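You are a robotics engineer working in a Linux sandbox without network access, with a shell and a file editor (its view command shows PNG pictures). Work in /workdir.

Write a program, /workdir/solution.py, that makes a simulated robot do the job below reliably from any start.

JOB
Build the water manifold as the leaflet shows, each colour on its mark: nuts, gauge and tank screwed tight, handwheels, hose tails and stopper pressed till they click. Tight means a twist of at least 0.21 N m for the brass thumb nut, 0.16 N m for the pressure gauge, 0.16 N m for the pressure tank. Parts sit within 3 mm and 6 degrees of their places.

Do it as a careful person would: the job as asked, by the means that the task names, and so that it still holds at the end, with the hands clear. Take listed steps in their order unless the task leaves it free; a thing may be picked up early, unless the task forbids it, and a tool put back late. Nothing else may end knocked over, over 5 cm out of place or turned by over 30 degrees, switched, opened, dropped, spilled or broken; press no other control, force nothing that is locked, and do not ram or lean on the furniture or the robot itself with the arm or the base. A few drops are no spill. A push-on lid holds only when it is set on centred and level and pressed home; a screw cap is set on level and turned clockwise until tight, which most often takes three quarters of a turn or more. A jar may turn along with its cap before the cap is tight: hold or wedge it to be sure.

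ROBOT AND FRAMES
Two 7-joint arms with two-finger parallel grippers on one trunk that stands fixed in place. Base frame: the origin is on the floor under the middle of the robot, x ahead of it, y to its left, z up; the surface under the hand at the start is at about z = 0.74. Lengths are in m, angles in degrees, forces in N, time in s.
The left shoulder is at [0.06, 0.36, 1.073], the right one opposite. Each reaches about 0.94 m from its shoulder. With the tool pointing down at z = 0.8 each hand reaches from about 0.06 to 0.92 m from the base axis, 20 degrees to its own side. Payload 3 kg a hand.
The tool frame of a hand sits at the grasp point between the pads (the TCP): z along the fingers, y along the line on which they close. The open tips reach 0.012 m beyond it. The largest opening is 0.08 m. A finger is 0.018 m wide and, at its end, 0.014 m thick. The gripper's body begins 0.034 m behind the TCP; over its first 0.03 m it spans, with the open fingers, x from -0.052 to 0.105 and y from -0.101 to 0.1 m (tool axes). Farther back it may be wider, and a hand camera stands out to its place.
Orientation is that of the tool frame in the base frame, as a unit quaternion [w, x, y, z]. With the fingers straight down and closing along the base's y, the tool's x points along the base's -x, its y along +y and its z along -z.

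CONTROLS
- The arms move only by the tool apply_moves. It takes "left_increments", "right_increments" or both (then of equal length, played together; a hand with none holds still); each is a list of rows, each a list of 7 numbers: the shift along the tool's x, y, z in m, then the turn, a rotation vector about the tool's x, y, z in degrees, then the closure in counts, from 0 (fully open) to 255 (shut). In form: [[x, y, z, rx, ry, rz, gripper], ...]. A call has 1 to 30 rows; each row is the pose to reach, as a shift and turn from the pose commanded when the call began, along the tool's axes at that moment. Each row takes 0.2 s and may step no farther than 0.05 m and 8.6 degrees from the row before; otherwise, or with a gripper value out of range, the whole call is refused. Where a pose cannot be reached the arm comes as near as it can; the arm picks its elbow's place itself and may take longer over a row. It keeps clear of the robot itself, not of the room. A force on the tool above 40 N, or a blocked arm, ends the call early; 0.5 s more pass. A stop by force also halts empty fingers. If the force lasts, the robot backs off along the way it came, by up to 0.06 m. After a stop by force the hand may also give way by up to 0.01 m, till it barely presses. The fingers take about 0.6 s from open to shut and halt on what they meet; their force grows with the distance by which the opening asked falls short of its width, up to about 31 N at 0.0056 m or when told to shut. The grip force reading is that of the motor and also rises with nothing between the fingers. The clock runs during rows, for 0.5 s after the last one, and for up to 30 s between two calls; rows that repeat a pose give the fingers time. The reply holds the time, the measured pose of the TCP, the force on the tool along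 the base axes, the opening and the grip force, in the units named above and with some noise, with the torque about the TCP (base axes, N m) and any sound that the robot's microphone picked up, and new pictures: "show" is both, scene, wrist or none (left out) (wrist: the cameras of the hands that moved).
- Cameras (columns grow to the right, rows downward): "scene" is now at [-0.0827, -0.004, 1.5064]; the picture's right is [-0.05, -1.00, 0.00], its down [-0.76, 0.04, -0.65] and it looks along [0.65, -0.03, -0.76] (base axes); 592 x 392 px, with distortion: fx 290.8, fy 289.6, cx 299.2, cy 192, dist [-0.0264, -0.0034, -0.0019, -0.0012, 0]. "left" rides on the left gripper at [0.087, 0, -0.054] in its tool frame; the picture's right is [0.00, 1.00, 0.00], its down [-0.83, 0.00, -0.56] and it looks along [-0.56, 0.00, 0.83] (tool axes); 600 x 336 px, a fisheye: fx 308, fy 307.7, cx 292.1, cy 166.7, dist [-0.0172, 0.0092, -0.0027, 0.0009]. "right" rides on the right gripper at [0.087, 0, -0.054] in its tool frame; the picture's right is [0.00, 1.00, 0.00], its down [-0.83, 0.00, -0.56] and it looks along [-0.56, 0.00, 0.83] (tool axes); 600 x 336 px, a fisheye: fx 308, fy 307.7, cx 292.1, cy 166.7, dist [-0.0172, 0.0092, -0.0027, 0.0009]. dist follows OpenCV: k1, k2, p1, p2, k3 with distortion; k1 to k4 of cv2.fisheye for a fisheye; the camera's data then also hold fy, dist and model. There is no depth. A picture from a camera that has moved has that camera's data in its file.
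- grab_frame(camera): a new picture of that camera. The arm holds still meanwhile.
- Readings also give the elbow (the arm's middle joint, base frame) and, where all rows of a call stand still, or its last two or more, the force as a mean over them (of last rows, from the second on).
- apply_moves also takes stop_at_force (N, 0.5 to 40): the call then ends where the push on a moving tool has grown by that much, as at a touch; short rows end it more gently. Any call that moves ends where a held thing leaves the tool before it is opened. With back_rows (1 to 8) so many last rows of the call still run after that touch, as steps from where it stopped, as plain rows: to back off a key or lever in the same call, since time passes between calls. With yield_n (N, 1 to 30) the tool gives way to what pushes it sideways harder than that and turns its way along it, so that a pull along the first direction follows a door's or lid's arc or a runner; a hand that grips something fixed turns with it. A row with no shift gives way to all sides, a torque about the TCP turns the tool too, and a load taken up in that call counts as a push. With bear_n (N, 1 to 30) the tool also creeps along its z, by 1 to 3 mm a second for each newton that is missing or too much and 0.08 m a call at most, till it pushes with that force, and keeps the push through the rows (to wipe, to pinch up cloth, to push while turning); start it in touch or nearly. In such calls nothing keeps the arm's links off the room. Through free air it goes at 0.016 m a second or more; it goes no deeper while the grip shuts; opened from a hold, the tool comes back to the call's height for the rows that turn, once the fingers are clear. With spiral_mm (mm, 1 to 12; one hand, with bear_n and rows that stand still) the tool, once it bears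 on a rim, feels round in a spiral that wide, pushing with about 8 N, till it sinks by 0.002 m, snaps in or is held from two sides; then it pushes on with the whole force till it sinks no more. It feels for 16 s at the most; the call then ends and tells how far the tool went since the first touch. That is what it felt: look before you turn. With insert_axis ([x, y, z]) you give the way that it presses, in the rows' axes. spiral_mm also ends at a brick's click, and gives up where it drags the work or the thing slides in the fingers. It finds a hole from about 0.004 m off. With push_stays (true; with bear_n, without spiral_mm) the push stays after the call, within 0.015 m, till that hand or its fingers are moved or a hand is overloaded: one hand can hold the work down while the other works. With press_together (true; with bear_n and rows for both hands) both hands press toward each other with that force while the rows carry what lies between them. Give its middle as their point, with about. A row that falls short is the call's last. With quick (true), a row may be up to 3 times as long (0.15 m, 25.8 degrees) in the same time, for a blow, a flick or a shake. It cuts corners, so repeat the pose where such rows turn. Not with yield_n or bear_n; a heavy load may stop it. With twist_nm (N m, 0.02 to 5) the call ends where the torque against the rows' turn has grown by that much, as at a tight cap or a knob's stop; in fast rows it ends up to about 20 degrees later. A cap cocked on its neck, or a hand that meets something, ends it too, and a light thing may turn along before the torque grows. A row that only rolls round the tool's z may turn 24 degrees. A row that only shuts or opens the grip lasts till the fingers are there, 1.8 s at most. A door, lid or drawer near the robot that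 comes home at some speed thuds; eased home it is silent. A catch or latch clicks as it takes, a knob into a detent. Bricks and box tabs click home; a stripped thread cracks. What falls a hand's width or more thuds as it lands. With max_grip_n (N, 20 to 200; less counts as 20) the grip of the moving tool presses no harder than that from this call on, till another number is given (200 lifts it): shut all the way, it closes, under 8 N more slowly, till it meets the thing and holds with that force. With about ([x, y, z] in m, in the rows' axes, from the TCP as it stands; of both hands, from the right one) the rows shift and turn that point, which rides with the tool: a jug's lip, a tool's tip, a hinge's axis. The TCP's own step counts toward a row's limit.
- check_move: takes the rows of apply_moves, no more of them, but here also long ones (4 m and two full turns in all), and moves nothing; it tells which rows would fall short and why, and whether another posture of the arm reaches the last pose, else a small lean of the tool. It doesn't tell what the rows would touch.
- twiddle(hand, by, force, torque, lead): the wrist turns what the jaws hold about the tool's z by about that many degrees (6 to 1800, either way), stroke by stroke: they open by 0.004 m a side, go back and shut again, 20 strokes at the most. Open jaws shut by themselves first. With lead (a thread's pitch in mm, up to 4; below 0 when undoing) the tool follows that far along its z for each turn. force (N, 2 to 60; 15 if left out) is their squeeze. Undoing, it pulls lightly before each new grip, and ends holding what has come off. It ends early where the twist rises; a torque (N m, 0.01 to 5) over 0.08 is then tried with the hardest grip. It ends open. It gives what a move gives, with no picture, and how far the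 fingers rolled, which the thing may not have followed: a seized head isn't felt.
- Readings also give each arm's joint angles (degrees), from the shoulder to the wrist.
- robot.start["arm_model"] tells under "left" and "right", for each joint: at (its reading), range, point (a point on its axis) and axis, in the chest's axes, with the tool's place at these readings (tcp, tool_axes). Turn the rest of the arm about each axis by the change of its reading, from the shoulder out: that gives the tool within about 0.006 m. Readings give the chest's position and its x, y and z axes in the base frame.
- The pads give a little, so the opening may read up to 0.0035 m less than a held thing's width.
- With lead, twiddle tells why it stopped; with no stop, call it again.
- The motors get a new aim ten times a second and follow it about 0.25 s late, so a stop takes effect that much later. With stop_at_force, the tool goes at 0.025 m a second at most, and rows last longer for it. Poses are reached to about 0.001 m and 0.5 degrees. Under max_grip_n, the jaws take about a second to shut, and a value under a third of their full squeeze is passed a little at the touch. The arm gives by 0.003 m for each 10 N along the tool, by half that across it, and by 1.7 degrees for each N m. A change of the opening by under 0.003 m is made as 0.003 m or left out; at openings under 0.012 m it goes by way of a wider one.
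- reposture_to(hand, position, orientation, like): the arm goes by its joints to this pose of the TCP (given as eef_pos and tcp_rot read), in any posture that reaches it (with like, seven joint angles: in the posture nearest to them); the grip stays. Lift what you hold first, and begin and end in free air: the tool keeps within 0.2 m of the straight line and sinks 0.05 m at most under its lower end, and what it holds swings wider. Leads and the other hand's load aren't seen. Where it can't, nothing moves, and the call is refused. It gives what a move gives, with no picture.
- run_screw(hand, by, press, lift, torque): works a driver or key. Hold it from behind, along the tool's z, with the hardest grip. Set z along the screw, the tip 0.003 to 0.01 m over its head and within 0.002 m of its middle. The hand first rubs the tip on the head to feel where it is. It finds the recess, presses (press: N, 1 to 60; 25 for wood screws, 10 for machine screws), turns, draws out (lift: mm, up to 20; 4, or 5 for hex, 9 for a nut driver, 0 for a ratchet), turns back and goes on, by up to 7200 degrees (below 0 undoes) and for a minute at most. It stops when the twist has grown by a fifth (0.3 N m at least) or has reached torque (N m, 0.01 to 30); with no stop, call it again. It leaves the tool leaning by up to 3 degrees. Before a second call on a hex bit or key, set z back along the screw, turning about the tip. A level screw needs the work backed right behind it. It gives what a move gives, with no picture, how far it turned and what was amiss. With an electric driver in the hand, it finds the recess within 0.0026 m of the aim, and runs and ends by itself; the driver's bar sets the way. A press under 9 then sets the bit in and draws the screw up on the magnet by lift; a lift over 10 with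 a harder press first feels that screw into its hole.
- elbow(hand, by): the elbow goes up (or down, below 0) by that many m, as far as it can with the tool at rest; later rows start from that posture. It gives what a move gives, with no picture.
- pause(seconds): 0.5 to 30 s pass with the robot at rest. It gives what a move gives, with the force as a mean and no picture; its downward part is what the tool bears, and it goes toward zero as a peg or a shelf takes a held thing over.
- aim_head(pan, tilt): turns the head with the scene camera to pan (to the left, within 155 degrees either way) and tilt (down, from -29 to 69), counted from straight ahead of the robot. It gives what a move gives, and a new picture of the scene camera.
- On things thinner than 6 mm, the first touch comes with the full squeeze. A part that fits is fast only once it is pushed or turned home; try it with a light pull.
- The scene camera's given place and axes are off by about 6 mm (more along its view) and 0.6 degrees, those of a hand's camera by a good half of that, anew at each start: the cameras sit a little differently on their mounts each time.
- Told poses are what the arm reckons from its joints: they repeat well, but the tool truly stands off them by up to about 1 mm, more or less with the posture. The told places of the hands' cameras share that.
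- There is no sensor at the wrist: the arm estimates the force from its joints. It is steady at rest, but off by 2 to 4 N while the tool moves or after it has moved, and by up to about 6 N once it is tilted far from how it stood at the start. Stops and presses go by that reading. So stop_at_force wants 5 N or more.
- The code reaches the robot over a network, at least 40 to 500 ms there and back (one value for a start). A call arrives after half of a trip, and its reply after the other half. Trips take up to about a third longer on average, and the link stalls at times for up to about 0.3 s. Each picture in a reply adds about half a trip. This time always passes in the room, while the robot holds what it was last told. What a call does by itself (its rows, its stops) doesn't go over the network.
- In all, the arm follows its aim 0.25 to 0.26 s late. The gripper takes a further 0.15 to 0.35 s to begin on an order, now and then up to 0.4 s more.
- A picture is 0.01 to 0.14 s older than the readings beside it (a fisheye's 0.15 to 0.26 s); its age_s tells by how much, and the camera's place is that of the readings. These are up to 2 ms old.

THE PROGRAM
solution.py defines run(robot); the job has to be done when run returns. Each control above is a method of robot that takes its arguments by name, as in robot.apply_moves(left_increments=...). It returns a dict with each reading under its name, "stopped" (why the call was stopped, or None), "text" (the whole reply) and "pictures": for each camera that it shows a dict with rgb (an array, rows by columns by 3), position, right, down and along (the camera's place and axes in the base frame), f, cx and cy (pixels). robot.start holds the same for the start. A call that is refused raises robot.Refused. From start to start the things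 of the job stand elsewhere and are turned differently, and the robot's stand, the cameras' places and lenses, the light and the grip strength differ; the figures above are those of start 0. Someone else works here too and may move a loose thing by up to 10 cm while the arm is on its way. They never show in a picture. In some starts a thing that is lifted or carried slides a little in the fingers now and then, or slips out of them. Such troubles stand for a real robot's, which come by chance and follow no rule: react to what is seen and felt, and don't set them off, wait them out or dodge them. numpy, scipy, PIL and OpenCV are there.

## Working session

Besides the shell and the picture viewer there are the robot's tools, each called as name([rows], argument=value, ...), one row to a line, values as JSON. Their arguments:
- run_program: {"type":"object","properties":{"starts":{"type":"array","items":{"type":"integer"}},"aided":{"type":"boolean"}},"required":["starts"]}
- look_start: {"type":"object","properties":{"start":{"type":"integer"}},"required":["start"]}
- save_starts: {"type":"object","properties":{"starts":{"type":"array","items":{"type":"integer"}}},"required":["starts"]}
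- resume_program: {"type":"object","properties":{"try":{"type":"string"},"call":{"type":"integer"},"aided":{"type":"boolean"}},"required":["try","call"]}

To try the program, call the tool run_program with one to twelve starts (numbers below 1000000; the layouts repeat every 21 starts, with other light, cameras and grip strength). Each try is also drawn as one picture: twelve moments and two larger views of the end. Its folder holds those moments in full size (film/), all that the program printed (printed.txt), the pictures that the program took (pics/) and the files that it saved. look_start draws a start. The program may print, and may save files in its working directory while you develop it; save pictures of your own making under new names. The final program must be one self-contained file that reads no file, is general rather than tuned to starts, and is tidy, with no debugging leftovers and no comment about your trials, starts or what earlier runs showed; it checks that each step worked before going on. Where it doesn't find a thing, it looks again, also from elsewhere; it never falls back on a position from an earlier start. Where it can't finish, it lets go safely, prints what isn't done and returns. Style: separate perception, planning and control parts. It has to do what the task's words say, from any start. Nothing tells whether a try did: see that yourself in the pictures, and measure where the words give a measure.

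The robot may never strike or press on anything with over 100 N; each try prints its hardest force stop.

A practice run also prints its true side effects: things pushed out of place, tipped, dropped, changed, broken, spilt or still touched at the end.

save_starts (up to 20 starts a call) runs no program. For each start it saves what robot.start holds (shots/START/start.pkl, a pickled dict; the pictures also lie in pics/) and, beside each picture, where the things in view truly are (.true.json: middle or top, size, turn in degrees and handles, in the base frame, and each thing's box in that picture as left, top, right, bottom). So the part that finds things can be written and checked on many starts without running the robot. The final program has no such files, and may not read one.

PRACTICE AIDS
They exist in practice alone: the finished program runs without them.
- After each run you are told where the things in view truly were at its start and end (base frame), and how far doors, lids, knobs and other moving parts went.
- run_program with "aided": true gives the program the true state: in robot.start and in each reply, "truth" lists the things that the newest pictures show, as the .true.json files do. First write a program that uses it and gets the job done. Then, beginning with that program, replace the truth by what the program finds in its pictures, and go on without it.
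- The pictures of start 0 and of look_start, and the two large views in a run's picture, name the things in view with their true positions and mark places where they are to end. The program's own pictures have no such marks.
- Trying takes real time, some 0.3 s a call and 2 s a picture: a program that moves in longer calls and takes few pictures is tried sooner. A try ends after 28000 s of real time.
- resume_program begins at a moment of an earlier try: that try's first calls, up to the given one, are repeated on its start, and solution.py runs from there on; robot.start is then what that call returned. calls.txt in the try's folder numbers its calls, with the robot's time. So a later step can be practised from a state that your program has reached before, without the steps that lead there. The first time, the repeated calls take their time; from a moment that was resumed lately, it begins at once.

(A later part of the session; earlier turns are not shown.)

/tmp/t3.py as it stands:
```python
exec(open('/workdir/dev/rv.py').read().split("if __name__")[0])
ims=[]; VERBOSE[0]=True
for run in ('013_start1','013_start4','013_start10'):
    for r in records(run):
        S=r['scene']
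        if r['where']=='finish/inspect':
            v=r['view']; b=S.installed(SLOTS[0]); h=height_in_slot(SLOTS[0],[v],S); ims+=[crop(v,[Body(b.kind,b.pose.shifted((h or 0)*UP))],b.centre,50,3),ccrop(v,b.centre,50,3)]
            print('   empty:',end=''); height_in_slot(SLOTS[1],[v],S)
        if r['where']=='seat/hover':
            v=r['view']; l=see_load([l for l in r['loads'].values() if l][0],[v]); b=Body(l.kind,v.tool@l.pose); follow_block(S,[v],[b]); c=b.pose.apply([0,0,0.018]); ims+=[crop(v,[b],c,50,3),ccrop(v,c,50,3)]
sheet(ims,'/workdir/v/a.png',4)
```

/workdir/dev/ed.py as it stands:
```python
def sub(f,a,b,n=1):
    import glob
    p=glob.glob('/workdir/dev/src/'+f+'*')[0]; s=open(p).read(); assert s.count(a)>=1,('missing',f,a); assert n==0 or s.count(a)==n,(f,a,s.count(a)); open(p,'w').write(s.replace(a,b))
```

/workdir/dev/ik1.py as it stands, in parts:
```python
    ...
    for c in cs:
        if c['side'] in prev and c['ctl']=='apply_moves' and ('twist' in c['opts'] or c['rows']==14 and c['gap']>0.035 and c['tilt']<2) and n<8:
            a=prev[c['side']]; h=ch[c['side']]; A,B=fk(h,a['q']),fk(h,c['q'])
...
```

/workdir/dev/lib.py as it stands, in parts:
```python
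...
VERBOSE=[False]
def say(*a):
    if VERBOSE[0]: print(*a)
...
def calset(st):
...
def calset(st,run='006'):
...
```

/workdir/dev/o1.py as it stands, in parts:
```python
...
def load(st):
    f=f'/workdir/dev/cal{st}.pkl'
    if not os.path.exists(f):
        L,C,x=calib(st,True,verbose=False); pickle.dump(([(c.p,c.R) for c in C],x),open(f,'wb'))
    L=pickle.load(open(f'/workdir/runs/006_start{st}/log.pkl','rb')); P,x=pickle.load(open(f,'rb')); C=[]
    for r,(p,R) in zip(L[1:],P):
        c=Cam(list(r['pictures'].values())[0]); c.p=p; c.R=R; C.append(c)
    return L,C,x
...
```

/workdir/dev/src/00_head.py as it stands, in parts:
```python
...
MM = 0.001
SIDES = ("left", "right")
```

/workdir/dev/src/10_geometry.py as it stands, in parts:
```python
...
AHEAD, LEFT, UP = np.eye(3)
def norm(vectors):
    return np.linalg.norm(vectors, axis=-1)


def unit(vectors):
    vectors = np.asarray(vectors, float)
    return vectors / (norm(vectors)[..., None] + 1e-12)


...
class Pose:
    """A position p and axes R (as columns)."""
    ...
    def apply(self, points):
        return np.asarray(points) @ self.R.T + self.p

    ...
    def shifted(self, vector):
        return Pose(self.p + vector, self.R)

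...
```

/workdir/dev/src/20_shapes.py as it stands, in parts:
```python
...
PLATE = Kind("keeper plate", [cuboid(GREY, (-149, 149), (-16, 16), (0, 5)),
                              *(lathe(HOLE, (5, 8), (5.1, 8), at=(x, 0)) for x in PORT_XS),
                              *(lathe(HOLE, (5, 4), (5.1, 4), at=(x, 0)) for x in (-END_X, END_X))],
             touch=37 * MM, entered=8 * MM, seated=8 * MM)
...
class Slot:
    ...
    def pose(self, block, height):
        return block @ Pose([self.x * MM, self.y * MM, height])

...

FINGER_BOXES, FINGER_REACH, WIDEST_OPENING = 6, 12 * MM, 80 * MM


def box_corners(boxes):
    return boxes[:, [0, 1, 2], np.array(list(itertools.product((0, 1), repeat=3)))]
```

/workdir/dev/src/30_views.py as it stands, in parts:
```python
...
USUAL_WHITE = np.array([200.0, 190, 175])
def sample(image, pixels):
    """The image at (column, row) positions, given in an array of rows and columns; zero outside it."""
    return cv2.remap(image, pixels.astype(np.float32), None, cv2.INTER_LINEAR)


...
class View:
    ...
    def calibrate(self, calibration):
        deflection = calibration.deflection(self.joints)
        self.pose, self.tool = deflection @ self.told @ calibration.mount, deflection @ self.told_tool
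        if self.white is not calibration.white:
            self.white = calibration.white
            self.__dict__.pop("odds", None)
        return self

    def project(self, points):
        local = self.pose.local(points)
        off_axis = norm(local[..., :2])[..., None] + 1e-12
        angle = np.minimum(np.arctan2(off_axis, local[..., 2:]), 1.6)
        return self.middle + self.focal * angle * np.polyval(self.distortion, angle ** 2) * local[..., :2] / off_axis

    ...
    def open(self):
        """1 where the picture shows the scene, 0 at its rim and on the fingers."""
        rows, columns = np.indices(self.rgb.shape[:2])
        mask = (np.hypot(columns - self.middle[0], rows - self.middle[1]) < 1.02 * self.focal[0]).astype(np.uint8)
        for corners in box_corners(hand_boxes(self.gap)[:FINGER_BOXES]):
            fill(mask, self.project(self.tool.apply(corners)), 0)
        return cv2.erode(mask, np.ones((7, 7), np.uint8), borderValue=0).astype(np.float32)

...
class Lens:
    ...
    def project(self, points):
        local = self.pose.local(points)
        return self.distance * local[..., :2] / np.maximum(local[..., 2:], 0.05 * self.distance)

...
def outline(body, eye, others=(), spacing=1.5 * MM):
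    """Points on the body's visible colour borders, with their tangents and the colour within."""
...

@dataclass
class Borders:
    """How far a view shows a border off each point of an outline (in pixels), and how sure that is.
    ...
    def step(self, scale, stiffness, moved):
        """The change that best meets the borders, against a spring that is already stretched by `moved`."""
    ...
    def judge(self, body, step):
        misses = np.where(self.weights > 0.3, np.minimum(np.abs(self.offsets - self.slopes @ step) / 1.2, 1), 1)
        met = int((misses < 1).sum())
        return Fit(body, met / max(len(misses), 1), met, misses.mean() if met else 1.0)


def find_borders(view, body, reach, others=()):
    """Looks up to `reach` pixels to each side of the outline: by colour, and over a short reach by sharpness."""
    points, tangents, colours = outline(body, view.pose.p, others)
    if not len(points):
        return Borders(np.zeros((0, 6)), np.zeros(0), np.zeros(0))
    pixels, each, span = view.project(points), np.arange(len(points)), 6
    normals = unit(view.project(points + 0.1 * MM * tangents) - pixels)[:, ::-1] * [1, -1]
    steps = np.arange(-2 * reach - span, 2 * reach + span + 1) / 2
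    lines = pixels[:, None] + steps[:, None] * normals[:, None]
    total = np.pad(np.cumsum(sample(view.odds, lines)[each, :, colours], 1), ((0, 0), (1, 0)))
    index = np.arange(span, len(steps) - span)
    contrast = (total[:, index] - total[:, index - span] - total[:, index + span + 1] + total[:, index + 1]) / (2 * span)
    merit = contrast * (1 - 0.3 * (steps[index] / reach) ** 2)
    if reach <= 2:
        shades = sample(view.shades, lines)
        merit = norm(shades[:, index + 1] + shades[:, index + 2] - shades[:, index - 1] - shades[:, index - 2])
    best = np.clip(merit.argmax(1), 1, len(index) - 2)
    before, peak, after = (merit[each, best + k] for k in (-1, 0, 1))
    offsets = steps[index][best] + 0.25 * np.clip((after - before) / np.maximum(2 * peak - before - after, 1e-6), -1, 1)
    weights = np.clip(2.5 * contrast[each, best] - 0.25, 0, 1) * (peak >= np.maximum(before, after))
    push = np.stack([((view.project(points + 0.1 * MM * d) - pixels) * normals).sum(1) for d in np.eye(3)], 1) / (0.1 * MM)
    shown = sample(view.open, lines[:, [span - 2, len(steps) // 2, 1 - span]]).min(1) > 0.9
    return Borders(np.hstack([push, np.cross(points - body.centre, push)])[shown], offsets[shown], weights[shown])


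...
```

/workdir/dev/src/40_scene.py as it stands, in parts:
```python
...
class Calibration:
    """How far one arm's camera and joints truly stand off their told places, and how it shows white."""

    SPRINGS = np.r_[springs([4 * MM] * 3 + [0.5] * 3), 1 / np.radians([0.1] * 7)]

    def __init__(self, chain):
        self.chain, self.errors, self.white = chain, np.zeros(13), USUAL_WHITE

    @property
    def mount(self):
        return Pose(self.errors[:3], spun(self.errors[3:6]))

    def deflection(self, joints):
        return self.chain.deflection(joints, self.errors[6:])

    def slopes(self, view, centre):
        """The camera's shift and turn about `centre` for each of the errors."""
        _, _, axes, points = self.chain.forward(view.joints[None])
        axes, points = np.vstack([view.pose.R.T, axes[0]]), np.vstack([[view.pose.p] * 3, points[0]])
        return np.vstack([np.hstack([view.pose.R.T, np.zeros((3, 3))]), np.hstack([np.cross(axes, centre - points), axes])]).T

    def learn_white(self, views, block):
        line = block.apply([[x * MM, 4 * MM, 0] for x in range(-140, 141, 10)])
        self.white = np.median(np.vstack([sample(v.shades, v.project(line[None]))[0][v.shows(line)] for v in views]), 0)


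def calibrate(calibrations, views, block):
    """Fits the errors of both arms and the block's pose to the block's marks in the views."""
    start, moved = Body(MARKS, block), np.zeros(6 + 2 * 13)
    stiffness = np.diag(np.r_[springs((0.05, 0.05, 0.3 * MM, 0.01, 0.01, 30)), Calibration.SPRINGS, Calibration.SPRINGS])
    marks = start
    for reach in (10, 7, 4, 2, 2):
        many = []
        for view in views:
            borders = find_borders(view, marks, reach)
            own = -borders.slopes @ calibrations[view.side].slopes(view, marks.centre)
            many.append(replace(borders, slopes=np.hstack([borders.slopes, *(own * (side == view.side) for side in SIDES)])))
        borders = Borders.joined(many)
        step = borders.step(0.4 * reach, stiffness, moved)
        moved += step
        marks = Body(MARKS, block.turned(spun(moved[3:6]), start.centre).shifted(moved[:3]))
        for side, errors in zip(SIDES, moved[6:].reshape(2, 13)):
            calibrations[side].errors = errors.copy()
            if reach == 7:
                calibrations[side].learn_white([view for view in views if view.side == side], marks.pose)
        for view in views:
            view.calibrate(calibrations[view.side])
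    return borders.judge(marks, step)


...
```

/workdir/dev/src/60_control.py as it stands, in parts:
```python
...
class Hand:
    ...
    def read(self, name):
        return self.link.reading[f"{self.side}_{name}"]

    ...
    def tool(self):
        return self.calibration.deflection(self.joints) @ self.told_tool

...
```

```bash
cd /workdir; cat dev/t_plan.py; echo -----; cat dev/lib.py; echo -----; cat dev/rv.py; echo ----; cat dev/show_load.py; echo; echo ----; cat dev/swivel.py | head -20; ls runs
```

```text
exec(open('/workdir/dev/lib.py').read())
class FakeHand:
    def __init__(s,side,chain):
        s.side,s.chain,s.load,s.gap=side,chain,None,0.08; s.outward=1 if side=='left' else -1
        s.camera=Pose([0.087,0,-0.054],axes_from([-0.5627,0,0.8267],[-0.8267,0,-0.5627])); s.park()
    def go(s,p): s.tool=p; s.joints=s.chain.solve([p])[0][0]
    def park(s): s.go(parking_pose(s))
def desc(a): return '%s (%.2f %.2f %.3f) spin %.0f tilt %.0f open %.0f cost %.0f'%(a.hand.side[0].upper(),*a.tool.p,spin_of(a.tool.R),slant_of(a.tool),a.opening*1000,a.cost)
def simulate(S,H,verbose=True):
    P=Planner(S,H); stats=dict(ho=0,relay=0,fail=[],rows=0)
    def travel(h,goal):
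        r=route(h,goal,Obstacles(S))
        if r is None: print('      NO ROUTE',h.side,h.tool.p,goal.p,Obstacles(S).room(h.tool,hand_boxes(h.gap)),Obstacles(S).room(goal,hand_boxes(h.gap))); stats['fail'].append('route')
        else:
            stats['rows']+=len(r)
            for a,b in zip([h.tool]+r,r):
                ang=np.degrees(Rotation.from_matrix(a.R.T@b.R).magnitude()); d=norm(a.p-b.p)
                assert d<0.0495 and (ang<8.55 or (ang<23.9 and d<1e-9 and angle_between(a.z,b.z)<1e-2)),(ang,d)
            assert r[-1].is_near(goal,1e-6,0.01)
            if not h.chain.solve(r)[1].all(): J,ok=h.chain.solve(r); print('      path leaves the reach',h.side,h.tool.p,goal.p,ok.astype(int),np.degrees(J[~ok][len(J[~ok])//2]).round())
        h.go(goal)
    for slot in SLOTS:
        P.start_afresh(); log=[]; t0=time.time(); odd=False
        for it in range(12):
            h=next((h for h in H if h.load),None)
            if h is None:
                a=P.fetch(slot.kind)
                if a is None: log.append('NO GRIP'); break
                log.append('pick %s t%.0f slant %.0f '%('' if a.body.kind is slot.kind else a.body.kind.name,a.body.tilt,angle_between(a.load.pose.z,-UP))+desc(a))
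                a.hand.gap=a.opening; travel(a.hand,a.tool.backed(HOVER)); S.loose.remove(a.body); a.hand.load=a.load; a.hand.gap=a.load.width; a.hand.go(a.tool.shifted(0.025*UP)); P.other(a.hand).park()
                odd|=slant_of(a.tool)>20 or a.opening-a.load.width<0.012
            elif h.load.kind is slot.kind and (a:=P.seating(h,h.load)):
                log.append('seat '+desc(a)); travel(h,a.tool.shifted(UP*(slot.kind.touch-slot.kind.entered+0.015))); h.load=None; S.filled.append(slot); h.go(a.tool.backed(0.05)); odd|=slant_of(a.tool)>8
                k=slot.kind
                if k.clicks or k.turns:
                    o=P.over(slot,k.seated+k.length+FINGER_REACH,0) if k.clicks else P.over(slot,k.seated+k.grips[0][0]*MM+0.002,k.grips[0][1]*MM+0.01)
                    if o is None: log.append('NO FASTEN'); odd=True
                break
            elif h.load.kind is slot.kind and (m:=P.hand_over(h,h.load)):
                log.append('over '+desc(m[0])+' > '+desc(m[1])); travel(h,m[0].tool); travel(m[1].hand,m[1].tool.backed(0.05)); h.load=None; h.park(); m[1].hand.load=m[1].load; m[1].hand.go(m[1].tool); m[1].hand.gap=m[1].load.width; stats['ho']+=1
            else:
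                a=P.resting_place(h,h.load); odd=True
                if a is None: log.append('NO REST'); break
                log.append('rest t%.0f '%a.body.tilt+desc(a)); travel(h,a.tool.shifted(0.02*UP)); h.load=None; S.loose.append(a.body); h.go(a.tool.backed(HOVER)); stats['relay']+=1
        if slot not in S.filled:
            stats['fail'].append(slot.kind.name); S.filled.append(slot); odd=True
            for h in H: h.load=None
            w=[b for b in S.loose if b.kind is slot.kind]
            if w and 'NO GRIP' in log: print('   ',[(b.centre,b.tilt,heading(b.pose.z)) for b in w]); S.loose.remove(w[0])
        if verbose or odd: print('  %-16s %.1fs'%(slot.kind.name,time.time()-t0),' | '.join(log))
    return stats
if __name__=='__main__':
    for st in map(int,sys.argv[2:]) if sys.argv[2:] else STARTS:
        S=load_scene(st); C=chains(pickle.load(open(f'/workdir/shots/{st}/start.pkl','rb'))); H=[FakeHand(k,C[k]) for k in SIDES]
        print('==',st); t=time.time(); print('  ',simulate(S,H,sys.argv[1]=='v'),'%.0fs'%(time.time()-t))
-----
import glob,pickle,time,sys,os
VERBOSE=[False]
def say(*a):
    if VERBOSE[0]: print(*a)
def keep(*a,**k): pass
for f in sorted(glob.glob('/workdir/dev/src/*.py')): exec(compile(open(f).read(),f,'exec'))
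sys.path.insert(0,'/workdir')
from sheet import sheet
STARTS=(0,1,3,4,5,6,7,9,10,13,15,16)
def told(r,s): return Pose(r[s+'_eef_pos'],Rotation.from_quat(r[s+'_tcp_rot'],scalar_first=True).as_matrix())
def mkview(r,s): return View(r['pictures'][s],s,np.radians(r[s+'_joint angles']),told(r,s),r[s+'_finger_gap'])
def dataset(st,run='006'):
    L=pickle.load(open(f'/workdir/runs/{run}_start{st}/log.pkl','rb'))
    return L,[mkview(r,s) for r in L[1:] for s in r.get('pictures',{})]
def draw(view,bodies,gain=1.0,scale=1,colour=(0,255,0)):
    im=cv2.resize(np.clip(view.rgb[:,:,::-1]*float(gain),0,255).astype(np.uint8),None,fx=scale,fy=scale,interpolation=cv2.INTER_CUBIC)
    for b in bodies:
        if view.pose.local(b.centre)[2]<0.02: continue
        for u,v in (view.project(outline(b,view.pose.p,spacing=0.0015)[0])+0.5)*scale-0.5:
            if 0<=u<im.shape[1]-1 and 0<=v<im.shape[0]-1: im[int(round(v)),int(round(u))]=colour
    return im
COL=np.array([[0,0,255],[255,0,0],[0,255,255],[0,0,0],[255,255,255],[0,0,0],[80,130,190],[40,110,60],[0,0,0]],float)
def classes(odds):
    p=(odds+1)/2; p[...,GREY]=0; p[...,HOLE]=0; p[...,WOOD]*=1-p[...,BLACK]; p[...,BENCH]*=1-p[...,BLACK]
    return np.clip(p@COL*(np.abs(odds).sum(-1,keepdims=True)>0)+128*(np.abs(odds).sum(-1,keepdims=True)==0),0,255).astype(np.uint8)
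def calset(st):
    L,V=dataset(st); P,x=pickle.load(open(f'/workdir/dev/cal{st}.pkl','rb'))
    for v,(p,R) in zip(V,P): v.tool=Pose(p,R)@v.told.inverse()@v.told_tool; v.pose=Pose(p,R)
    B=flat_pose(x[12:15],np.degrees(x[15])); pts=B.apply([[x*MM,0.003,0] for x in range(-140,141,10)])
    for side in SIDES:
        W=np.median(np.vstack([sample(v.rgb,v.project(pts[None]))[0][v.shows(pts)] for v in V if v.side==side and v.steepness(B.p)<50]),0)
        for v in V:
            if v.side==side: v.white=W
    return L,V,B
np.set_printoptions(precision=2,suppress=True,linewidth=200)
def chains(S):
    chest=Pose(S['chest position'],np.transpose(S['chest axes'])); return {k:Chain(S['arm_model'][k],chest) for k in SIDES}
def calset(st,run='006'):
    L,V=dataset(st,run); C={k:Calibration(c) for k,c in chains(L[0]).items()}
    f=f'/workdir/dev/cache_{run}_{st}.pkl'
    if not os.path.exists(f):
        pose=find_block([V[0],V[9]]); B=calibrate(C,[v for v in V if norm(v.pose.p-pose.p)<0.36],pose).body.pose
        pickle.dump(({k:(c.errors,c.white) for k,c in C.items()},B.p,B.R),open(f,'wb'))
    d,p,R=pickle.load(open(f,'rb'))
    for k in SIDES: C[k].errors,C[k].white=d[k]
    for v in V: v.calibrate(C[v.side])
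    return L,V,Pose(p,R),C
TN={'cartridge':'cartridge','tail':'tail','handwheel':'handwheel','stopper':'stopper','nut':'nut','plate':'plate'}
def versus(b,T):
    k=b.kind.name.split()[-1]; c=[t for t in T if k in t['name']]
    if not c: return 'c=%s tilt %.0f yaw %.0f'%(b.centre,b.tilt,heading(b.pose.z))
    t=min(c,key=lambda t:norm(b.centre-t['centre']))
    return 'd=%s tilt %.0f/%d yaw %.0f/%d'%(((b.centre-t['centre'])*1000).round(1),b.tilt,t['tilt'],heading(b.pose.z),t['yaw'])
def crop(view,bodies,centre,half=45,scale=4,gain=None):
    u,v=view.project(centre); g=gain or 210/view.white.mean()
    im=draw(view,bodies,g,scale); P=np.zeros((im.shape[0]+4*half*scale,im.shape[1]+4*half*scale,3),np.uint8); P[2*half*scale:-2*half*scale,2*half*scale:-2*half*scale]=im
    u,v=int((np.clip(u,0,599)+half)*scale),int((np.clip(v,0,335)+half)*scale); return P[v:v+2*half*scale,u:u+2*half*scale].copy()
def ccrop(view,centre,half=45,scale=4):
    u,v=view.project(centre); im=cv2.copyMakeBorder(classes(view.odds),2*half,2*half,2*half,2*half,0); u,v=int(np.clip(u,0,599)+half),int(np.clip(v,0,335)+half)
    return cv2.resize(im[v:v+2*half,u:u+2*half],None,fx=scale,fy=scale,interpolation=cv2.INTER_NEAREST)
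def scene_of(st):
    L,V,B,C=calset(st); board=find_board(V,B); lf=find_leaflet(V,board)
    return L,V,Scene(B,board,lf,[])
def load_scene(st):
    K={k.name:k for k in ROUND_PARTS+[PLATE]}; D=pickle.load(open(f'/workdir/dev/scene{st}.pkl','rb'))
    P={n:Pose(p,R) for n,p,R in D[-3:]}; S=Scene(P['block'],P['board'],P['leaflet'],[]); S.loose=[Body(K[n],Pose(p,R)) for n,p,R in D[:-3]]
    return S
def zoom(view,body,size=300,radius=None,lines=True,roll=True):
    """undistorted, axis-up enlargement with outline"""
    radius=radius or body.kind.radius*1.25; lens=Lens(view.pose.p,body.centre)
    if roll and norm(np.cross(lens.pose.z,body.pose.z))>0.2: lens.pose=Pose(lens.eye,axes_from(lens.pose.z,-body.pose.z))
    sp=np.linspace(-radius,radius,size); g=lens.pose.apply(np.stack([*np.meshgrid(sp,sp),np.full((size,size),lens.distance)],-1))
    im=cv2.remap(view.rgb,view.project(g).astype(np.float32),None,cv2.INTER_CUBIC)[:,:,::-1].astype(float); im=np.clip(255*(im/max(np.percentile(im,99),60))**0.8,0,255).astype(np.uint8).copy()
    if lines:
        for u,v in ((lens.project(outline(body,view.pose.p,spacing=0.0015)[0])+radius)/(2*radius)*(size-1)).round().astype(int):
            if 0<=u<size-1 and 0<=v<size-1: im[v:v+2,u:u+2]=(0,255,0)
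    return im
-----
exec(open('/workdir/dev/lib.py').read())
exec(open('/workdir/dev/debug.py').read().replace("def say(*a):","def _say(*a):").replace("def keep(","def _keep("))
def records(run):
    R=[]
    with open(glob.glob(f'/workdir/runs/{run}*/views.pkl')[0] if '_' not in run else f'/workdir/runs/{run}/views.pkl','rb') as f:
        while True:
            try: R.append(loads(f))
            except EOFError: break
    return R
def held(r): return [Body(l.kind,r['tools'][s]@l.pose) for s,l in r.get('loads',{}).items() if l]
def full(r,view=None,scale=1,extra=()):
    v=view or r['view']; S=r['scene']
    im=draw(v,[Body(MARKS,S.block)]+[S.installed(s) for s in S.filled]+S.loose+held(r)+list(extra),215/v.white.mean(),scale)
    cv2.putText(im,'%d %s'%(r['call'],r['where']),(5,15),0,0.5,(255,255,255),1); return im
if __name__=='__main__':
    R=records(sys.argv[1]); want=[int(a) for a in sys.argv[2:]]
    if not want: print([(r['call'],r['where']) for r in R])
    else: sheet([full(r,v) for r in R if r['call'] in want for v in r.get('views',[r.get('view')])],'/workdir/v/a.png',2 if len(want)<5 else 3)
----
exec(open('/workdir/dev/rv.py').read().split("if __name__")[0])
def pane(r,size=(110,110),scale=3):
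    v=r['view']; b=held(r)[0]; c=v.project(b.centre).astype(int)
    x0=int(np.clip(c[0]-size[0]//2,0,600-size[0])); y0=int(np.clip(c[1]-size[1]//2,0,336-size[1]))
    raw=np.clip(v.rgb*(215/v.white.mean()),0,255).astype(np.uint8)
    a=cv2.resize(raw[y0:y0+size[1],x0:x0+size[0]],None,fx=scale,fy=scale,interpolation=cv2.INTER_CUBIC)
    o=draw(v,[b],215/v.white.mean(),scale)[y0*scale:(y0+size[1])*scale,x0*scale:(x0+size[0])*scale]
    cv2.putText(a,'%d'%r['call'],(5,15),0,0.5,(255,255,255),1)
    return np.hstack([a,o])
if __name__=='__main__':
    ims=[]
    for arg in sys.argv[1:]:
        run,cs=arg.split(':'); R=records(run)
        ims+=[pane(r) for r in R if r['call'] in map(int,cs.split(',')) and 'view' in r and held(r)]
    sheet(ims,'/workdir/v/a.png',2)

----
import sys,re,pickle,numpy as np
exec(open('/workdir/dev/rv.py').read().split("if __name__")[0])
def calls(run):
    out=[]
    for l in open(f'/workdir/runs/{run}/calls.log'):
        m=re.match(r"(\d+) ([\d.]+) \d+ (\w) (\w+) (\d+) (\{.*?\}) (\[.*?\]) spin (\S+) tilt (\S+) gap (\S+) F (\[.*?\]) T (\[.*?\]) q (\[.*?\]) elb (\[.*?\])(.*)",l)
        if m: out.append(dict(n=int(m[1]),t=float(m[2]),side=m[3],ctl=m[4],rows=int(m[5]),opts=m[6],p=np.array(eval(m[7])),spin=float(m[8]),tilt=float(m[9]),gap=float(m[10]),F=eval(m[11]),q=np.array(eval(m[13])),elb=np.array(eval(m[14])),rest=m[15]))
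    return out
def chains(run):
    import glob
    job,_=loads(open(sorted(glob.glob(f'/workdir/runs/{run}/ckpt_*'))[0],'rb'))
    return {h.side[0]:h.chain for h in job.hands},job
def swivel(ch,q):
    p,R,ax,pts=ch.forward(np.radians(q)[None]); s,e,w=pts[0,1],pts[0,3],pts[0,5]
    d=unit(w-s); up=unit(UP-d[2]*d); left=np.cross(up,d)
    return np.degrees(np.arctan2((e-s)@left,(e-s)@up)),e,w
if __name__=='__main__':
    run=sys.argv[1]; ch,job=chains(run); print(job.scene.board.p, ch['r'].points, ch['r'].axes)
    for side in 'rl':
        last=None; line_=[]
002_start1
003_start0
004_start0
005_start0
005_start13
005_start2
006_start0
006_start1
006_start10
006_start13
006_start15
006_start16
006_start3
006_start4
006_start5
006_start6
006_start7
006_start9
007_start10
007_start13
007_start15
008_start0
009_start0
010_start0
010_start6
011_start0
011_start6
012_start9
013_start1
013_start10
013_start4
014_start1
014_start10
014_start4
```

```bash
cd /workdir; cp -r dev/src dev/src_v14; cat > /tmp/e1.py <<'EOF'
exec(open('/workdir/dev/ed.py').read())
s=open('/workdir/dev/src/30_views.py').read()
a=s.index('def find_borders'); b=s.index('@dataclass\nclass Fit')
new='''class Scan:
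    """Lines across an outline in a view; they reach so many pixels to each side, from within to without."""

    SPAN = 6   # half pixels on either side of a step that are compared

    def __init__(self, view, points, tangents, reach):
        pixels = view.project(points)
        normals = unit(view.project(points + 0.1 * MM * tangents) - pixels)[:, ::-1] * [1, -1]
        steps = np.arange(-2 * reach - self.SPAN, 2 * reach + self.SPAN + 1) / 2
        self.lines, self.index = pixels[:, None] + steps[:, None] * normals[:, None], np.arange(self.SPAN, len(steps) - self.SPAN)
        self.steps, self.each = steps[self.index], np.arange(len(points))
        moves = [view.project(points + 0.1 * MM * direction) - pixels for direction in np.eye(3)]
        self.slopes = (np.stack(moves, 1) * normals[:, None]).sum(2) / (0.1 * MM)

    def fall(self, profiles, span=SPAN):
        """By how much the profiles along the lines fall at each step."""
        return sum(profiles[:, self.index - k] - profiles[:, self.index + k] for k in range(1, span + 1)) / span

    def peaks(self, merit):
        """The best step of each line, its offset in pixels, and whether the merit truly peaks there."""
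        best = np.clip(merit.argmax(1), 1, len(self.index) - 2)
        before, peak, after = (merit[self.each, best + k] for k in (-1, 0, 1))
        offsets = self.steps[best] + 0.25 * np.clip((after - before) / np.maximum(2 * peak - before - after, 1e-6), -1, 1)
        return best, offsets, peak >= np.maximum(before, after)


def find_borders(view, body, reach, others=()):
    """Looks up to `reach` pixels to each side of the outline: by colour, and over a short reach by sharpness."""
    points, tangents, colours = outline(body, view.pose.p, others)
    if not len(points):
        return Borders(np.zeros((0, 6)), np.zeros(0), np.zeros(0))
    scan = Scan(view, points, tangents, reach)
    shades, contrast = sample(view.shades, scan.lines), scan.fall(sample(view.odds, scan.lines)[scan.each, :, colours]) / 2
    if body.kind is PLATE:   # it may lie over things of its own grey
        contrast = np.maximum(contrast, np.minimum(2 * np.abs(scan.fall(np.log(shades.mean(2) + 20))), 0.5))
    merit = contrast * (1 - 0.3 * (scan.steps / reach) ** 2) if reach > 2 else norm(scan.fall(shades, 2))
    best, offsets, peaked = scan.peaks(merit)
    weights = np.clip(2.5 * contrast[scan.each, best] - 0.25, 0, 1) * peaked
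    shown = sample(view.open, scan.lines[:, [scan.SPAN - 2, scan.lines.shape[1] // 2, 1 - scan.SPAN]]).min(1) > 0.9
    return Borders(np.hstack([scan.slopes, np.cross(points - body.centre, scan.slopes)])[shown], offsets[shown], weights[shown])


'''
open('/workdir/dev/src/30_views.py','w').write(s[:a]+new+s[b:])
sub('30','''        misses = np.where(self.weights > 0.3, np.minimum(np.abs(self.offsets - self.slopes @ step) / 1.2, 1), 1)
''','''        tolerance = 0.75 + 0.4 * MM * norm(self.slopes[:, :3])
        misses = np.where(self.weights > 0.3, np.minimum(np.abs(self.offsets - self.slopes @ step) / tolerance, 1), 1)
''')
sub('30','''        self.pose, self.tool = deflection @ self.told @ calibration.mount, deflection @ self.told_tool
''','''        self.pose, self.tool = deflection @ self.told @ calibration.mount, deflection @ self.told_tool @ calibration.fingers
''')
sub('20','''FINGER_BOXES, FINGER_REACH, WIDEST_OPENING = 6, 12 * MM, 80 * MM
''','''FINGER_BOXES, FINGER_REACH, WIDEST_OPENING = 6, 12 * MM, 80 * MM

# The edges of a pad that the hand's camera sees, as pairs of ends; y counts from the pad's face.
PAD_EDGES = np.array([((8.13, 4, 10.14), (8.13, 8.5, 10.14)), ((8.13, 10.07, 7.1), (8.13, 10.07, -2.7)),
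                      ((5.1, 8.37, -5.75), (-5.1, 8.37, -5.75)), ((-8.13, 8.5, -5.75), (-8.13, 4, -5.75))]) * MM
''')
sub('40','''    """How far one arm's camera and joints truly stand off their told places, and how it shows white."""
''','''    """How far one arm's camera, joints and fingers truly stand off their told places, and how it shows white."""
''')
sub('40','''        self.chain, self.errors, self.white = chain, np.zeros(13), USUAL_WHITE
''','''        self.chain, self.errors, self.fingers, self.white = chain, np.zeros(13), Pose(), USUAL_WHITE
''')
sub('40','''

def calibrate(calibrations''','''
    def learn_fingers(self, views):
        """Fits the dark pads of the open hand to what stays the same in all its views."""
        view, light = views[0], np.sqrt(np.median([view.rgb for view in views], 0).mean(2)).astype(np.float32)
        edges = PAD_EDGES + view.gap / 2 * LEFT
        edges = view.tool.apply(np.vstack([edges, edges[:, ::-1] * [1, -1, 1]]))
        points = np.linspace(edges[:, 0], edges[:, 1], 6)
        tangents, shift = np.tile(unit(edges[:, 1] - edges[:, 0]), (len(points), 1)), np.zeros(3)
        for reach in (9, 5, 3):
            scan = Scan(view, np.vstack(points) + shift, tangents, reach)
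            _, offsets, peaked = scan.peaks(-scan.fall(sample(light, scan.lines), 2))
            shift += Borders(scan.slopes, offsets, peaked).step(0.2 * reach, np.eye(3) / (2 * MM), shift)
        self.fingers = self.fingers.shifted(shift @ view.tool.R)
        say("fingers", view.side, self.fingers.p / MM)  #DBG


def calibrate(calibrations''')
EOF
python3 /tmp/e1.py; cat > dev/t5.py <<'EOF'
exec(open('/workdir/dev/lib.py').read())
VERBOSE[0]=True
for st in (0,1,4,5,13):
    L,V,B,C=calset(st)
    for s in SIDES: C[s].learn_fingers([v for v in V if v.side==s])
EOF
export OMP_NUM_THREADS=1; python3 dev/t5.py; python3 dev/t3.py | tail -27
```

```text
fingers left [ 1.4  -0.16 -0.38]
fingers right [ 0.13 -0.33  0.12]
fingers left [-1.71  1.67 -0.28]
fingers right [0.04 1.14 0.34]
fingers left [ 0.59 -0.18 -1.46]
fingers right [-0.05 -0.57 -0.38]
fingers left [-1.78 -1.59 -0.61]
fingers right [-0.87  0.17  0.47]
fingers left [ 1.32 -0.28 -1.67]
fingers right [-0.58  0.17  0.78]
3 [ 8.09 -5.77 10.17 10.1   8.35] 0.11945536522807207 [-0.06  0.01 -0.01  0.07  0.05 -0.01  0.01 -0.07]
2 [ 8.13 -5.75 10.14 10.07  8.37] 0.11982790202690678 [-0.06  0.01 -0.01  0.07  0.05 -0.01  0.01 -0.07]
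0 left [-1.4   0.16  0.38] 0.08
0 right [-0.13  0.32 -0.12] 0.08
1 left [ 1.73 -1.67  0.27] 0.07
1 right [-0.03 -1.14 -0.34] 0.09
3 left [-1.77 -0.21  0.13] 0.18
3 right [-0.56  0.03 -0.87] 0.13
4 left [-0.6   0.18  1.46] 0.11
4 right [0.05 0.58 0.38] 0.08
5 left [1.8  1.6  0.61] 0.1
5 right [ 0.88 -0.17 -0.47] 0.1
6 left [-1.15  0.76  0.66] 0.09
6 right [-0.07  0.78 -0.84] 0.24
7 left [ 1.74 -0.62  0.14] 0.12
7 right [ 0.8  -1.   -0.37] 0.14
9 left [ 0.35  0.65 -0.18] 0.18
9 right [ 1.26 -0.11 -1.01] 0.15
10 left [-1.22 -0.7   1.19] 0.09
10 right [ 0.08 -0.28  0.12] 0.06
13 left [-1.32  0.29  1.67] 0.1
13 right [ 0.59 -0.17 -0.79] 0.14
15 left [-0.45  1.43 -0.84] 0.17
15 right [ 0.12  0.24 -1.09] 0.14
16 left [1.19 1.51 0.23] 0.24
16 right [ 0.79 -0.07 -0.27] 0.24
[0.11 0.1  0.  ] [1.02 0.79 0.74]
```

```bash
cd /workdir; export OMP_NUM_THREADS=1; git init -q 2>/dev/null; time python3 dev/t4.py 2>&1 | cut -c1-170 | grep -v "per view"; python3 - <<'EOF'
import pickle,numpy as np
S=pickle.load(open('/workdir/shots/1/start.pkl','rb'))
for s in ('left','right'):
    m=S['arm_model'][s]; p=np.array(m['point'][6]); a=np.array(m['axis'][6]); t=np.array(m['tcp']); print(np.cross(t-p,a)*1000, a, m['tool_axes'])
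EOF
```

```text
1 {'pads': 0} marks 0.246 pads 2.71 n 992 cost 3 swell -0.24 [ 0.17  0.03 -0.29 -0.03]
     L [ 2.69  1.5   0.72  0.    0.   -0.04  0.15  0.02 -0.04  0.16 -0.12 -0.19 -0.   -0.    0.   -0.  ]
     R [ 0.   -0.26 -2.11 -0.2  -0.08 -0.27  0.11  0.24 -0.13 -0.25 -0.01  0.08  0.   -0.   -0.   -0.  ]
1 {'pads': 0, 'focal': True} marks 0.242 pads 2.42 n 992 cost 3 swell -0.24 [ 0.22 -0.   -0.34 -0.03]
     L [ 2.57  1.54  1.6   0.02  0.03 -0.03  0.13  0.03 -0.03  0.15 -0.12 -0.19 -0.   -0.34  0.   -0.  ]
     R [ 0.24 -0.17 -0.32 -0.17 -0.13 -0.28  0.09  0.25 -0.11 -0.26 -0.02  0.08 -0.   -0.69 -0.   -0.  ]
1 {'pads': 1} marks 0.306 pads 0.23 n 992 cost 7 swell -0.24 [-0.04 -2.11 -0.59 -0.11]
     L [ 0.27 -0.26  0.94 -0.29  0.54 -0.18 -0.11  0.16  0.39  0.03 -0.25 -0.21 -0.17  0.   -0.   -0.  ]
     R [-2.35 -0.31 -2.19 -0.25  0.47 -0.45  0.25  0.19 -0.4  -0.12  0.02  0.13  0.31 -0.   -0.   -0.  ]
1 {'pads': 1, 'focal': True} marks 0.327 pads 0.20 n 992 cost 9 swell -0.24 [ 0.14 -2.69 -0.65 -0.13]
     L [-0.49 -0.56 -0.47 -0.31  0.72 -0.23 -0.19  0.17  0.5  -0.01 -0.28 -0.23 -0.27  0.65 -0.   -0.  ]
     R [-2.35 -0.32 -2.05 -0.26  0.47 -0.45  0.23  0.19 -0.42 -0.11  0.01  0.13  0.31 -0.09 -0.   -0.  ]
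1 {'pads': 1, 'focal': True, 'pp': True, 'jsig': 0.3} marks 0.308 pads 0.14 n 992 cost 3 swell -0.24 [ 0.19 -3.01 -0.82 -0.16]
     L [-0.72 -0.56 -0.67 -0.18  0.22 -0.25 -0.27  0.19  0.61 -0.   -0.3  -0.28 -0.31  0.76 -2.99 -0.59]
     R [-2.4  -0.55 -1.7   0.03 -0.72 -0.39  0.33  0.26 -0.54 -0.12  0.03  0.12  0.17 -0.38 -6.13 -2.08]
5 {'pads': 0} marks 0.278 pads 1.76 n 995 cost 3 swell -0.25 [-0.03 -0.21 -0.63  0.01]
     L [ 2.67  0.05  2.48 -0.    0.01 -0.07 -0.05  0.09 -0.05  0.16 -0.12 -0.17  0.04 -0.    0.   -0.  ]
     R [-4.16 -1.46  3.86 -0.44  0.04  0.4   0.18  0.01 -0.18  0.01 -0.06 -0.16  0.03 -0.   -0.   -0.  ]
5 {'pads': 0, 'focal': True} marks 0.275 pads 2.63 n 995 cost 3 swell -0.25 [ 0.05 -0.18 -0.67  0.02]
     L [ 2.51  0.09  3.44  0.01  0.05 -0.06 -0.07  0.1  -0.04  0.16 -0.12 -0.18  0.03 -0.37  0.   -0.  ]
     R [-3.98 -1.38  5.07 -0.42 -0.    0.39  0.15  0.02 -0.16  0.   -0.07 -0.17  0.03 -0.47 -0.   -0.  ]
5 {'pads': 1} marks 0.338 pads 0.24 n 995 cost 8 swell -0.24 [-1.27  0.89 -0.57  0.06]
     L [ 5.58 -2.22  2.67 -0.52 -0.72  0.13 -0.11  0.07  0.03  0.21 -0.18  0.02  0.56  0.    0.   -0.  ]
     R [-4.81 -2.26  3.31 -0.68  0.23  0.32  0.32  0.13 -0.17 -0.09 -0.05 -0.05  0.26  0.   -0.   -0.  ]
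5 {'pads': 1, 'focal': True} marks 0.338 pads 0.19 n 995 cost 8 swell -0.23 [-1.    0.86 -0.76  0.06]
     L [ 5.9  -2.3   1.57 -0.49 -0.79  0.14 -0.17  0.03  0.08  0.21 -0.19 -0.    0.59  0.64  0.   -0.  ]
     R [-4.77 -2.21  2.57 -0.62  0.22  0.33  0.26  0.08 -0.13 -0.06 -0.05 -0.09  0.21  0.5  -0.   -0.  ]
5 {'pads': 1, 'focal': True, 'pp': True, 'jsig': 0.3} marks 0.305 pads 0.14 n 995 cost 4 swell -0.23 [-1.1   0.65 -0.68  0.03]
     L [ 6.04 -2.37  1.84 -0.74  1.05  0.05 -0.16  0.05  0.1   0.23 -0.2  -0.05  0.44  0.46  9.73  1.1 ]
     R [-4.82 -2.32  2.68 -0.43 -0.46  0.36  0.43  0.04 -0.31  0.    0.   -0.13  0.12  0.39 -3.57 -1.23]
13 {'pads': 0} marks 0.237 pads 1.31 n 1013 cost 2 swell -0.25 [ 0.52 -0.36  0.08  0.01]
     L [-0.66  2.73  4.   -0.14 -0.24  0.26 -0.1   0.12 -0.02 -0.02  0.08 -0.16 -0.03  0.    0.    0.  ]
     R [ 1.01  0.05 -5.   -0.22  0.23 -0.11 -0.15 -0.1   0.21  0.12 -0.08 -0.15  0.01  0.    0.   -0.  ]
13 {'pads': 0, 'focal': True} marks 0.235 pads 0.89 n 1013 cost 2 swell -0.25 [ 0.5  -0.37  0.08  0.  ]
     L [-0.64  2.73  3.78 -0.14 -0.24  0.26 -0.1   0.12 -0.02 -0.02  0.08 -0.16 -0.03  0.09  0.    0.  ]
     R [ 0.87  0.01 -6.05 -0.23  0.26 -0.11 -0.14 -0.1   0.19  0.12 -0.07 -0.15  0.    0.4   0.   -0.  ]
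13 {'pads': 1} marks 0.296 pads 0.22 n 1013 cost 2 swell -0.25 [ 0.37 -1.18 -0.2  -0.09]
     L [-0.1   3.29  5.37  0.11 -0.32  0.18 -0.05  0.   -0.01  0.04  0.07 -0.22 -0.16 -0.    0.    0.  ]
     R [ 1.05 -0.13 -5.86 -0.33  0.19  0.01 -0.19  0.02  0.17  0.12 -0.08 -0.17 -0.08  0.   -0.   -0.  ]
13 {'pads': 1, 'focal': True} marks 0.254 pads 0.11 n 1013 cost 2 swell -0.25 [ 0.38  0.04 -0.09 -0.01]
     L [-0.02  3.13  6.92 -0.05 -0.36  0.17 -0.07  0.12 -0.05  0.    0.05 -0.12 -0.08 -1.07  0.    0.  ]
     R [ 0.93 -0.09 -7.06 -0.27  0.23 -0.01 -0.1  -0.05  0.18  0.08 -0.04 -0.13 -0.09  0.75  0.   -0.  ]
13 {'pads': 1, 'focal': True, 'pp': True, 'jsig': 0.3} marks 0.250 pads 0.10 n 1013 cost 1 swell -0.25 [ 0.65  0.01 -0.02 -0.  ]
     L [-0.13  3.21  6.95 -0.27  0.06  0.11 -0.08  0.1  -0.06  0.02  0.06 -0.17 -0.17 -1.08  1.91  1.28]
     R [ 1.01 -0.09 -7.09 -0.18  0.38 -0.   -0.23 -0.05  0.31  0.09 -0.08 -0.17 -0.1   0.77  0.96 -0.42]
[0.   0.03 0.  ] [-3.e-04  0.e+00  1.e+00] [[-1.0, 0.0003, -0.0003], [0.0003, 1.0, 0.0], [0.0003, 0.0, -1.0]]
[-6.e-02 -3.e-02  3.e-05] [-7.e-04  4.e-04 -1.e+00] [[-1.0, 0.0007, 0.0007], [0.0007, 1.0, 0.0004], [-0.0007, 0.0004, -1.0]]
real	0m19.089s
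user	0m18.573s
sys	0m0.317s
```

```bash
cd /workdir; grep -n "=====" runs/014_start1/log.txt; grep -n "twist_nm" runs/014_start1/calls.log | cut -c1-230 | sed 's/apply_moves//; s/{.*}//' ; grep -n "block ag" runs/014_start1/log.txt | sed -n 8,22p
```

```text
7:  46    58 ===== blue cartridge at -78 mm along the block real 108
21:  62   114 ===== blue cartridge at -26 mm along the block real 157
35:  77   138 ===== red cartridge at +26 mm along the block real 193
60: 103   195 ===== red cartridge at +78 mm along the block real 328
94: 135   269 ===== keeper plate at +0 mm along the block real 556
129: 172   329 ===== thumb nut at -134 mm along the block real 696
147: 219   455 ===== thumb nut at +134 mm along the block real 1033
164: 265   574 ===== blue hose tail at -78 mm along the block real 1303
190: 305   659 ===== blue hose tail at -26 mm along the block real 1460
146:195 370.0 798 l  15  [0.549, 0.1573, 0.8362] spin 144.0 tilt 0.4 gap 0.0278 F [1.0, -6.4, 1.1] T [0.1, 0.26, 0.02] q [-32.2, 33.6, 52.2, 128.8, -44.7, 37.8, -163.2] elb [0.2782, 0
148:197 378.0 819 l  14  [0.5473, 0.1586, 0.8362] spin 142.3 tilt 0.4 gap 0.0278 F [-6.8, -1.3, 2.0] T [-0.01, 0.07, 0.03] q [-32.5, 33.6, 52.5, 128.9, -44.6, 38.3, -165.0] elb [0.278
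151:200 387.1 843 l  14  [0.5473, 0.1591, 0.8344] spin 142.9 tilt 0.2 gap 0.0278 F [-5.2, -3.0, -0.4] T [-0.14, 0.18, -0.04] q [-31.6, 33.2, 51.4, 129.0, -44.2, 37.5, -164.7] elb [0.2
154:203 396.1 868 l  14  [0.5482, 0.1587, 0.8335] spin 143.2 tilt 0.1 gap 0.0278 F [-4.4, -1.1, 2.7] T [0.01, 0.19, -0.02] q [-31.1, 33.3, 51.1, 128.7, -44.4, 37.7, -164.3] elb [0.279
157:206 406.8 901 l  14  [0.5481, 0.1586, 0.8324] spin 142.6 tilt 0.3 gap 0.0278 F [-6.4, -0.4, 2.4] T [0.15, 0.13, -0.12] q [-30.4, 33.1, 50.4, 128.6, -44.0, 37.7, -164.9] elb [0.278
160:209 416.0 930 l  14  [0.5482, 0.1586, 0.832] spin 142.7 tilt 0.2 gap 0.0278 F [-3.6, -1.8, 4.0] T [0.15, 0.08, 0.0] q [-30.0, 32.7, 49.8, 128.9, -43.8, 36.8, -164.9] elb [0.278, 0
163:212 425.2 956 l  14  [0.5482, 0.1589, 0.8312] spin 143.2 tilt 0.1 gap 0.0278 F [-3.6, 0.5, 1.9] T [-0.15, 0.08, -0.03] q [-29.8, 32.7, 49.6, 128.9, -43.5, 36.7, -164.8] elb [0.277
166:215 433.9 978 l  11  [0.5475, 0.1573, 0.8305] spin -154.7 tilt 0.4 gap 0.0278 F [-6.0, -3.7, 1.9] T [0.19, 0.23, 0.04] q [-19.3, 27.5, 39.4, 129.8, -32.3, 32.7, -109.8] elb [0.269
187:241 492.0 1095 r  15  [0.5507, -0.1096, 0.8346] spin -55.8 tilt 0.2 gap 0.0285 F [-1.9, -0.9, 0.7] T [0.07, -0.36, 0.08] q [42.8, 23.7, -15.1, 126.8, 12.1, 30.8, 74.4] elb [0.221,
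189:243 500.6 1116 r  14  [0.5505, -0.1091, 0.8344] spin -58.2 tilt 0.0 gap 0.0278 F [-0.8, -0.1, -0.4] T [-0.11, -0.23, -0.05] q [44.4, 23.9, -16.4, 126.8, 12.9, 30.8, 76.2] elb [0.2
192:246 510.2 1135 r  14  [0.5506, -0.1093, 0.8338] spin -58.2 tilt 0.3 gap 0.0278 F [-1.0, 0.4, -0.7] T [-0.08, -0.15, 0.12] q [44.0, 24.0, -16.1, 126.6, 12.6, 31.1, 76.5] elb [0.221
194:248 517.8 1155 r  14  [0.5508, -0.1095, 0.8342] spin -58.5 tilt 0.2 gap 0.0278 F [-1.4, -0.4, -0.2] T [0.01, -0.08, -0.05] q [44.6, 24.0, -16.8, 126.6, 13.0, 31.1, 76.5] elb [0.21
197:251 526.6 1178 r  14  [0.5506, -0.1093, 0.8317] spin -58.3 tilt 0.1 gap 0.0278 F [-4.9, -0.5, 0.4] T [-0.14, -0.09, 0.12] q [44.5, 24.3, -16.6, 126.7, 13.6, 30.6, 75.8] elb [0.221
200:254 535.1 1202 r  14  [0.5507, -0.1096, 0.8312] spin -58.2 tilt 0.4 gap 0.0278 F [-2.2, -1.7, 0.3] T [-0.12, -0.08, 0.09] q [45.4, 24.5, -17.5, 126.7, 15.0, 30.5, 74.6] elb [0.219
204:258 544.9 1227 r  14  [0.5508, -0.11, 0.8299] spin -57.3 tilt 0.4 gap 0.0278 F [2.4, -0.6, -0.5] T [-0.17, -0.2, 0.08] q [46.5, 24.8, -18.5, 126.7, 14.6, 30.4, 74.3] elb [0.219, -
207:261 553.4 1249 r  11  [0.5505, -0.1096, 0.8291] spin 6.5 tilt 0.2 gap 0.0278 F [-0.5, -3.0, 1.1] T [-0.01, -0.18, 0.03] q [33.4, 23.7, -6.0, 127.0, 5.0, 29.4, 17.0] elb [0.2329, -
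48:  96   183 block ag 0.96 n 153 [-0.01 -0.67 -0.  ] -0.0
50:  97   184 block ag 0.96 n 157 [ 0.09  0.31 -0.  ] -0.01
52:  98   186 block ag 0.94 n 151 [-0.38  0.61 -0.  ] 0.0
58: 103   195 block ag 1.00 n 223 [ 0.16 -0.46 -0.  ] -0.06
59: 103   195 slot red cartridge at +26 mm along the block ag 0.28 n 26 share 0.71 [-0.1  -0.05 -1.59]
66: 112   210 block ag 0.86 n 143 [ 0.08  0.32 -0.  ] 0.03
73: 119   235 block ag 0.93 n 148 [-0.08 -0.43 -0.  ] 0.02
75: 120   236 block ag 0.89 n 146 [ 0.07  0.07 -0.  ] 0.03
82: 128   257 block ag 0.90 n 138 [ 0.64 -0.21 -0.  ] -0.08
84: 129   258 block ag 0.96 n 147 [-0.54  0.2  -0.  ] 0.03
86: 130   260 block ag 0.85 n 136 [-0.11  0.12 -0.  ] 0.02
92: 135   269 block ag 0.95 n 181 [ 0.31 -0.1  -0.  ] -0.03
93: 135   269 slot red cartridge at +78 mm along the block ag 0.28 n 27 share 0.74 [ 0.11  0.05 -1.25]
100: 145   284 block ag 0.95 n 73 [ 0.11 -0.21  0.  ] -0.03
107: 153   299 block ag 0.99 n 68 [-0.23  0.1  -0.  ] 0.08
```

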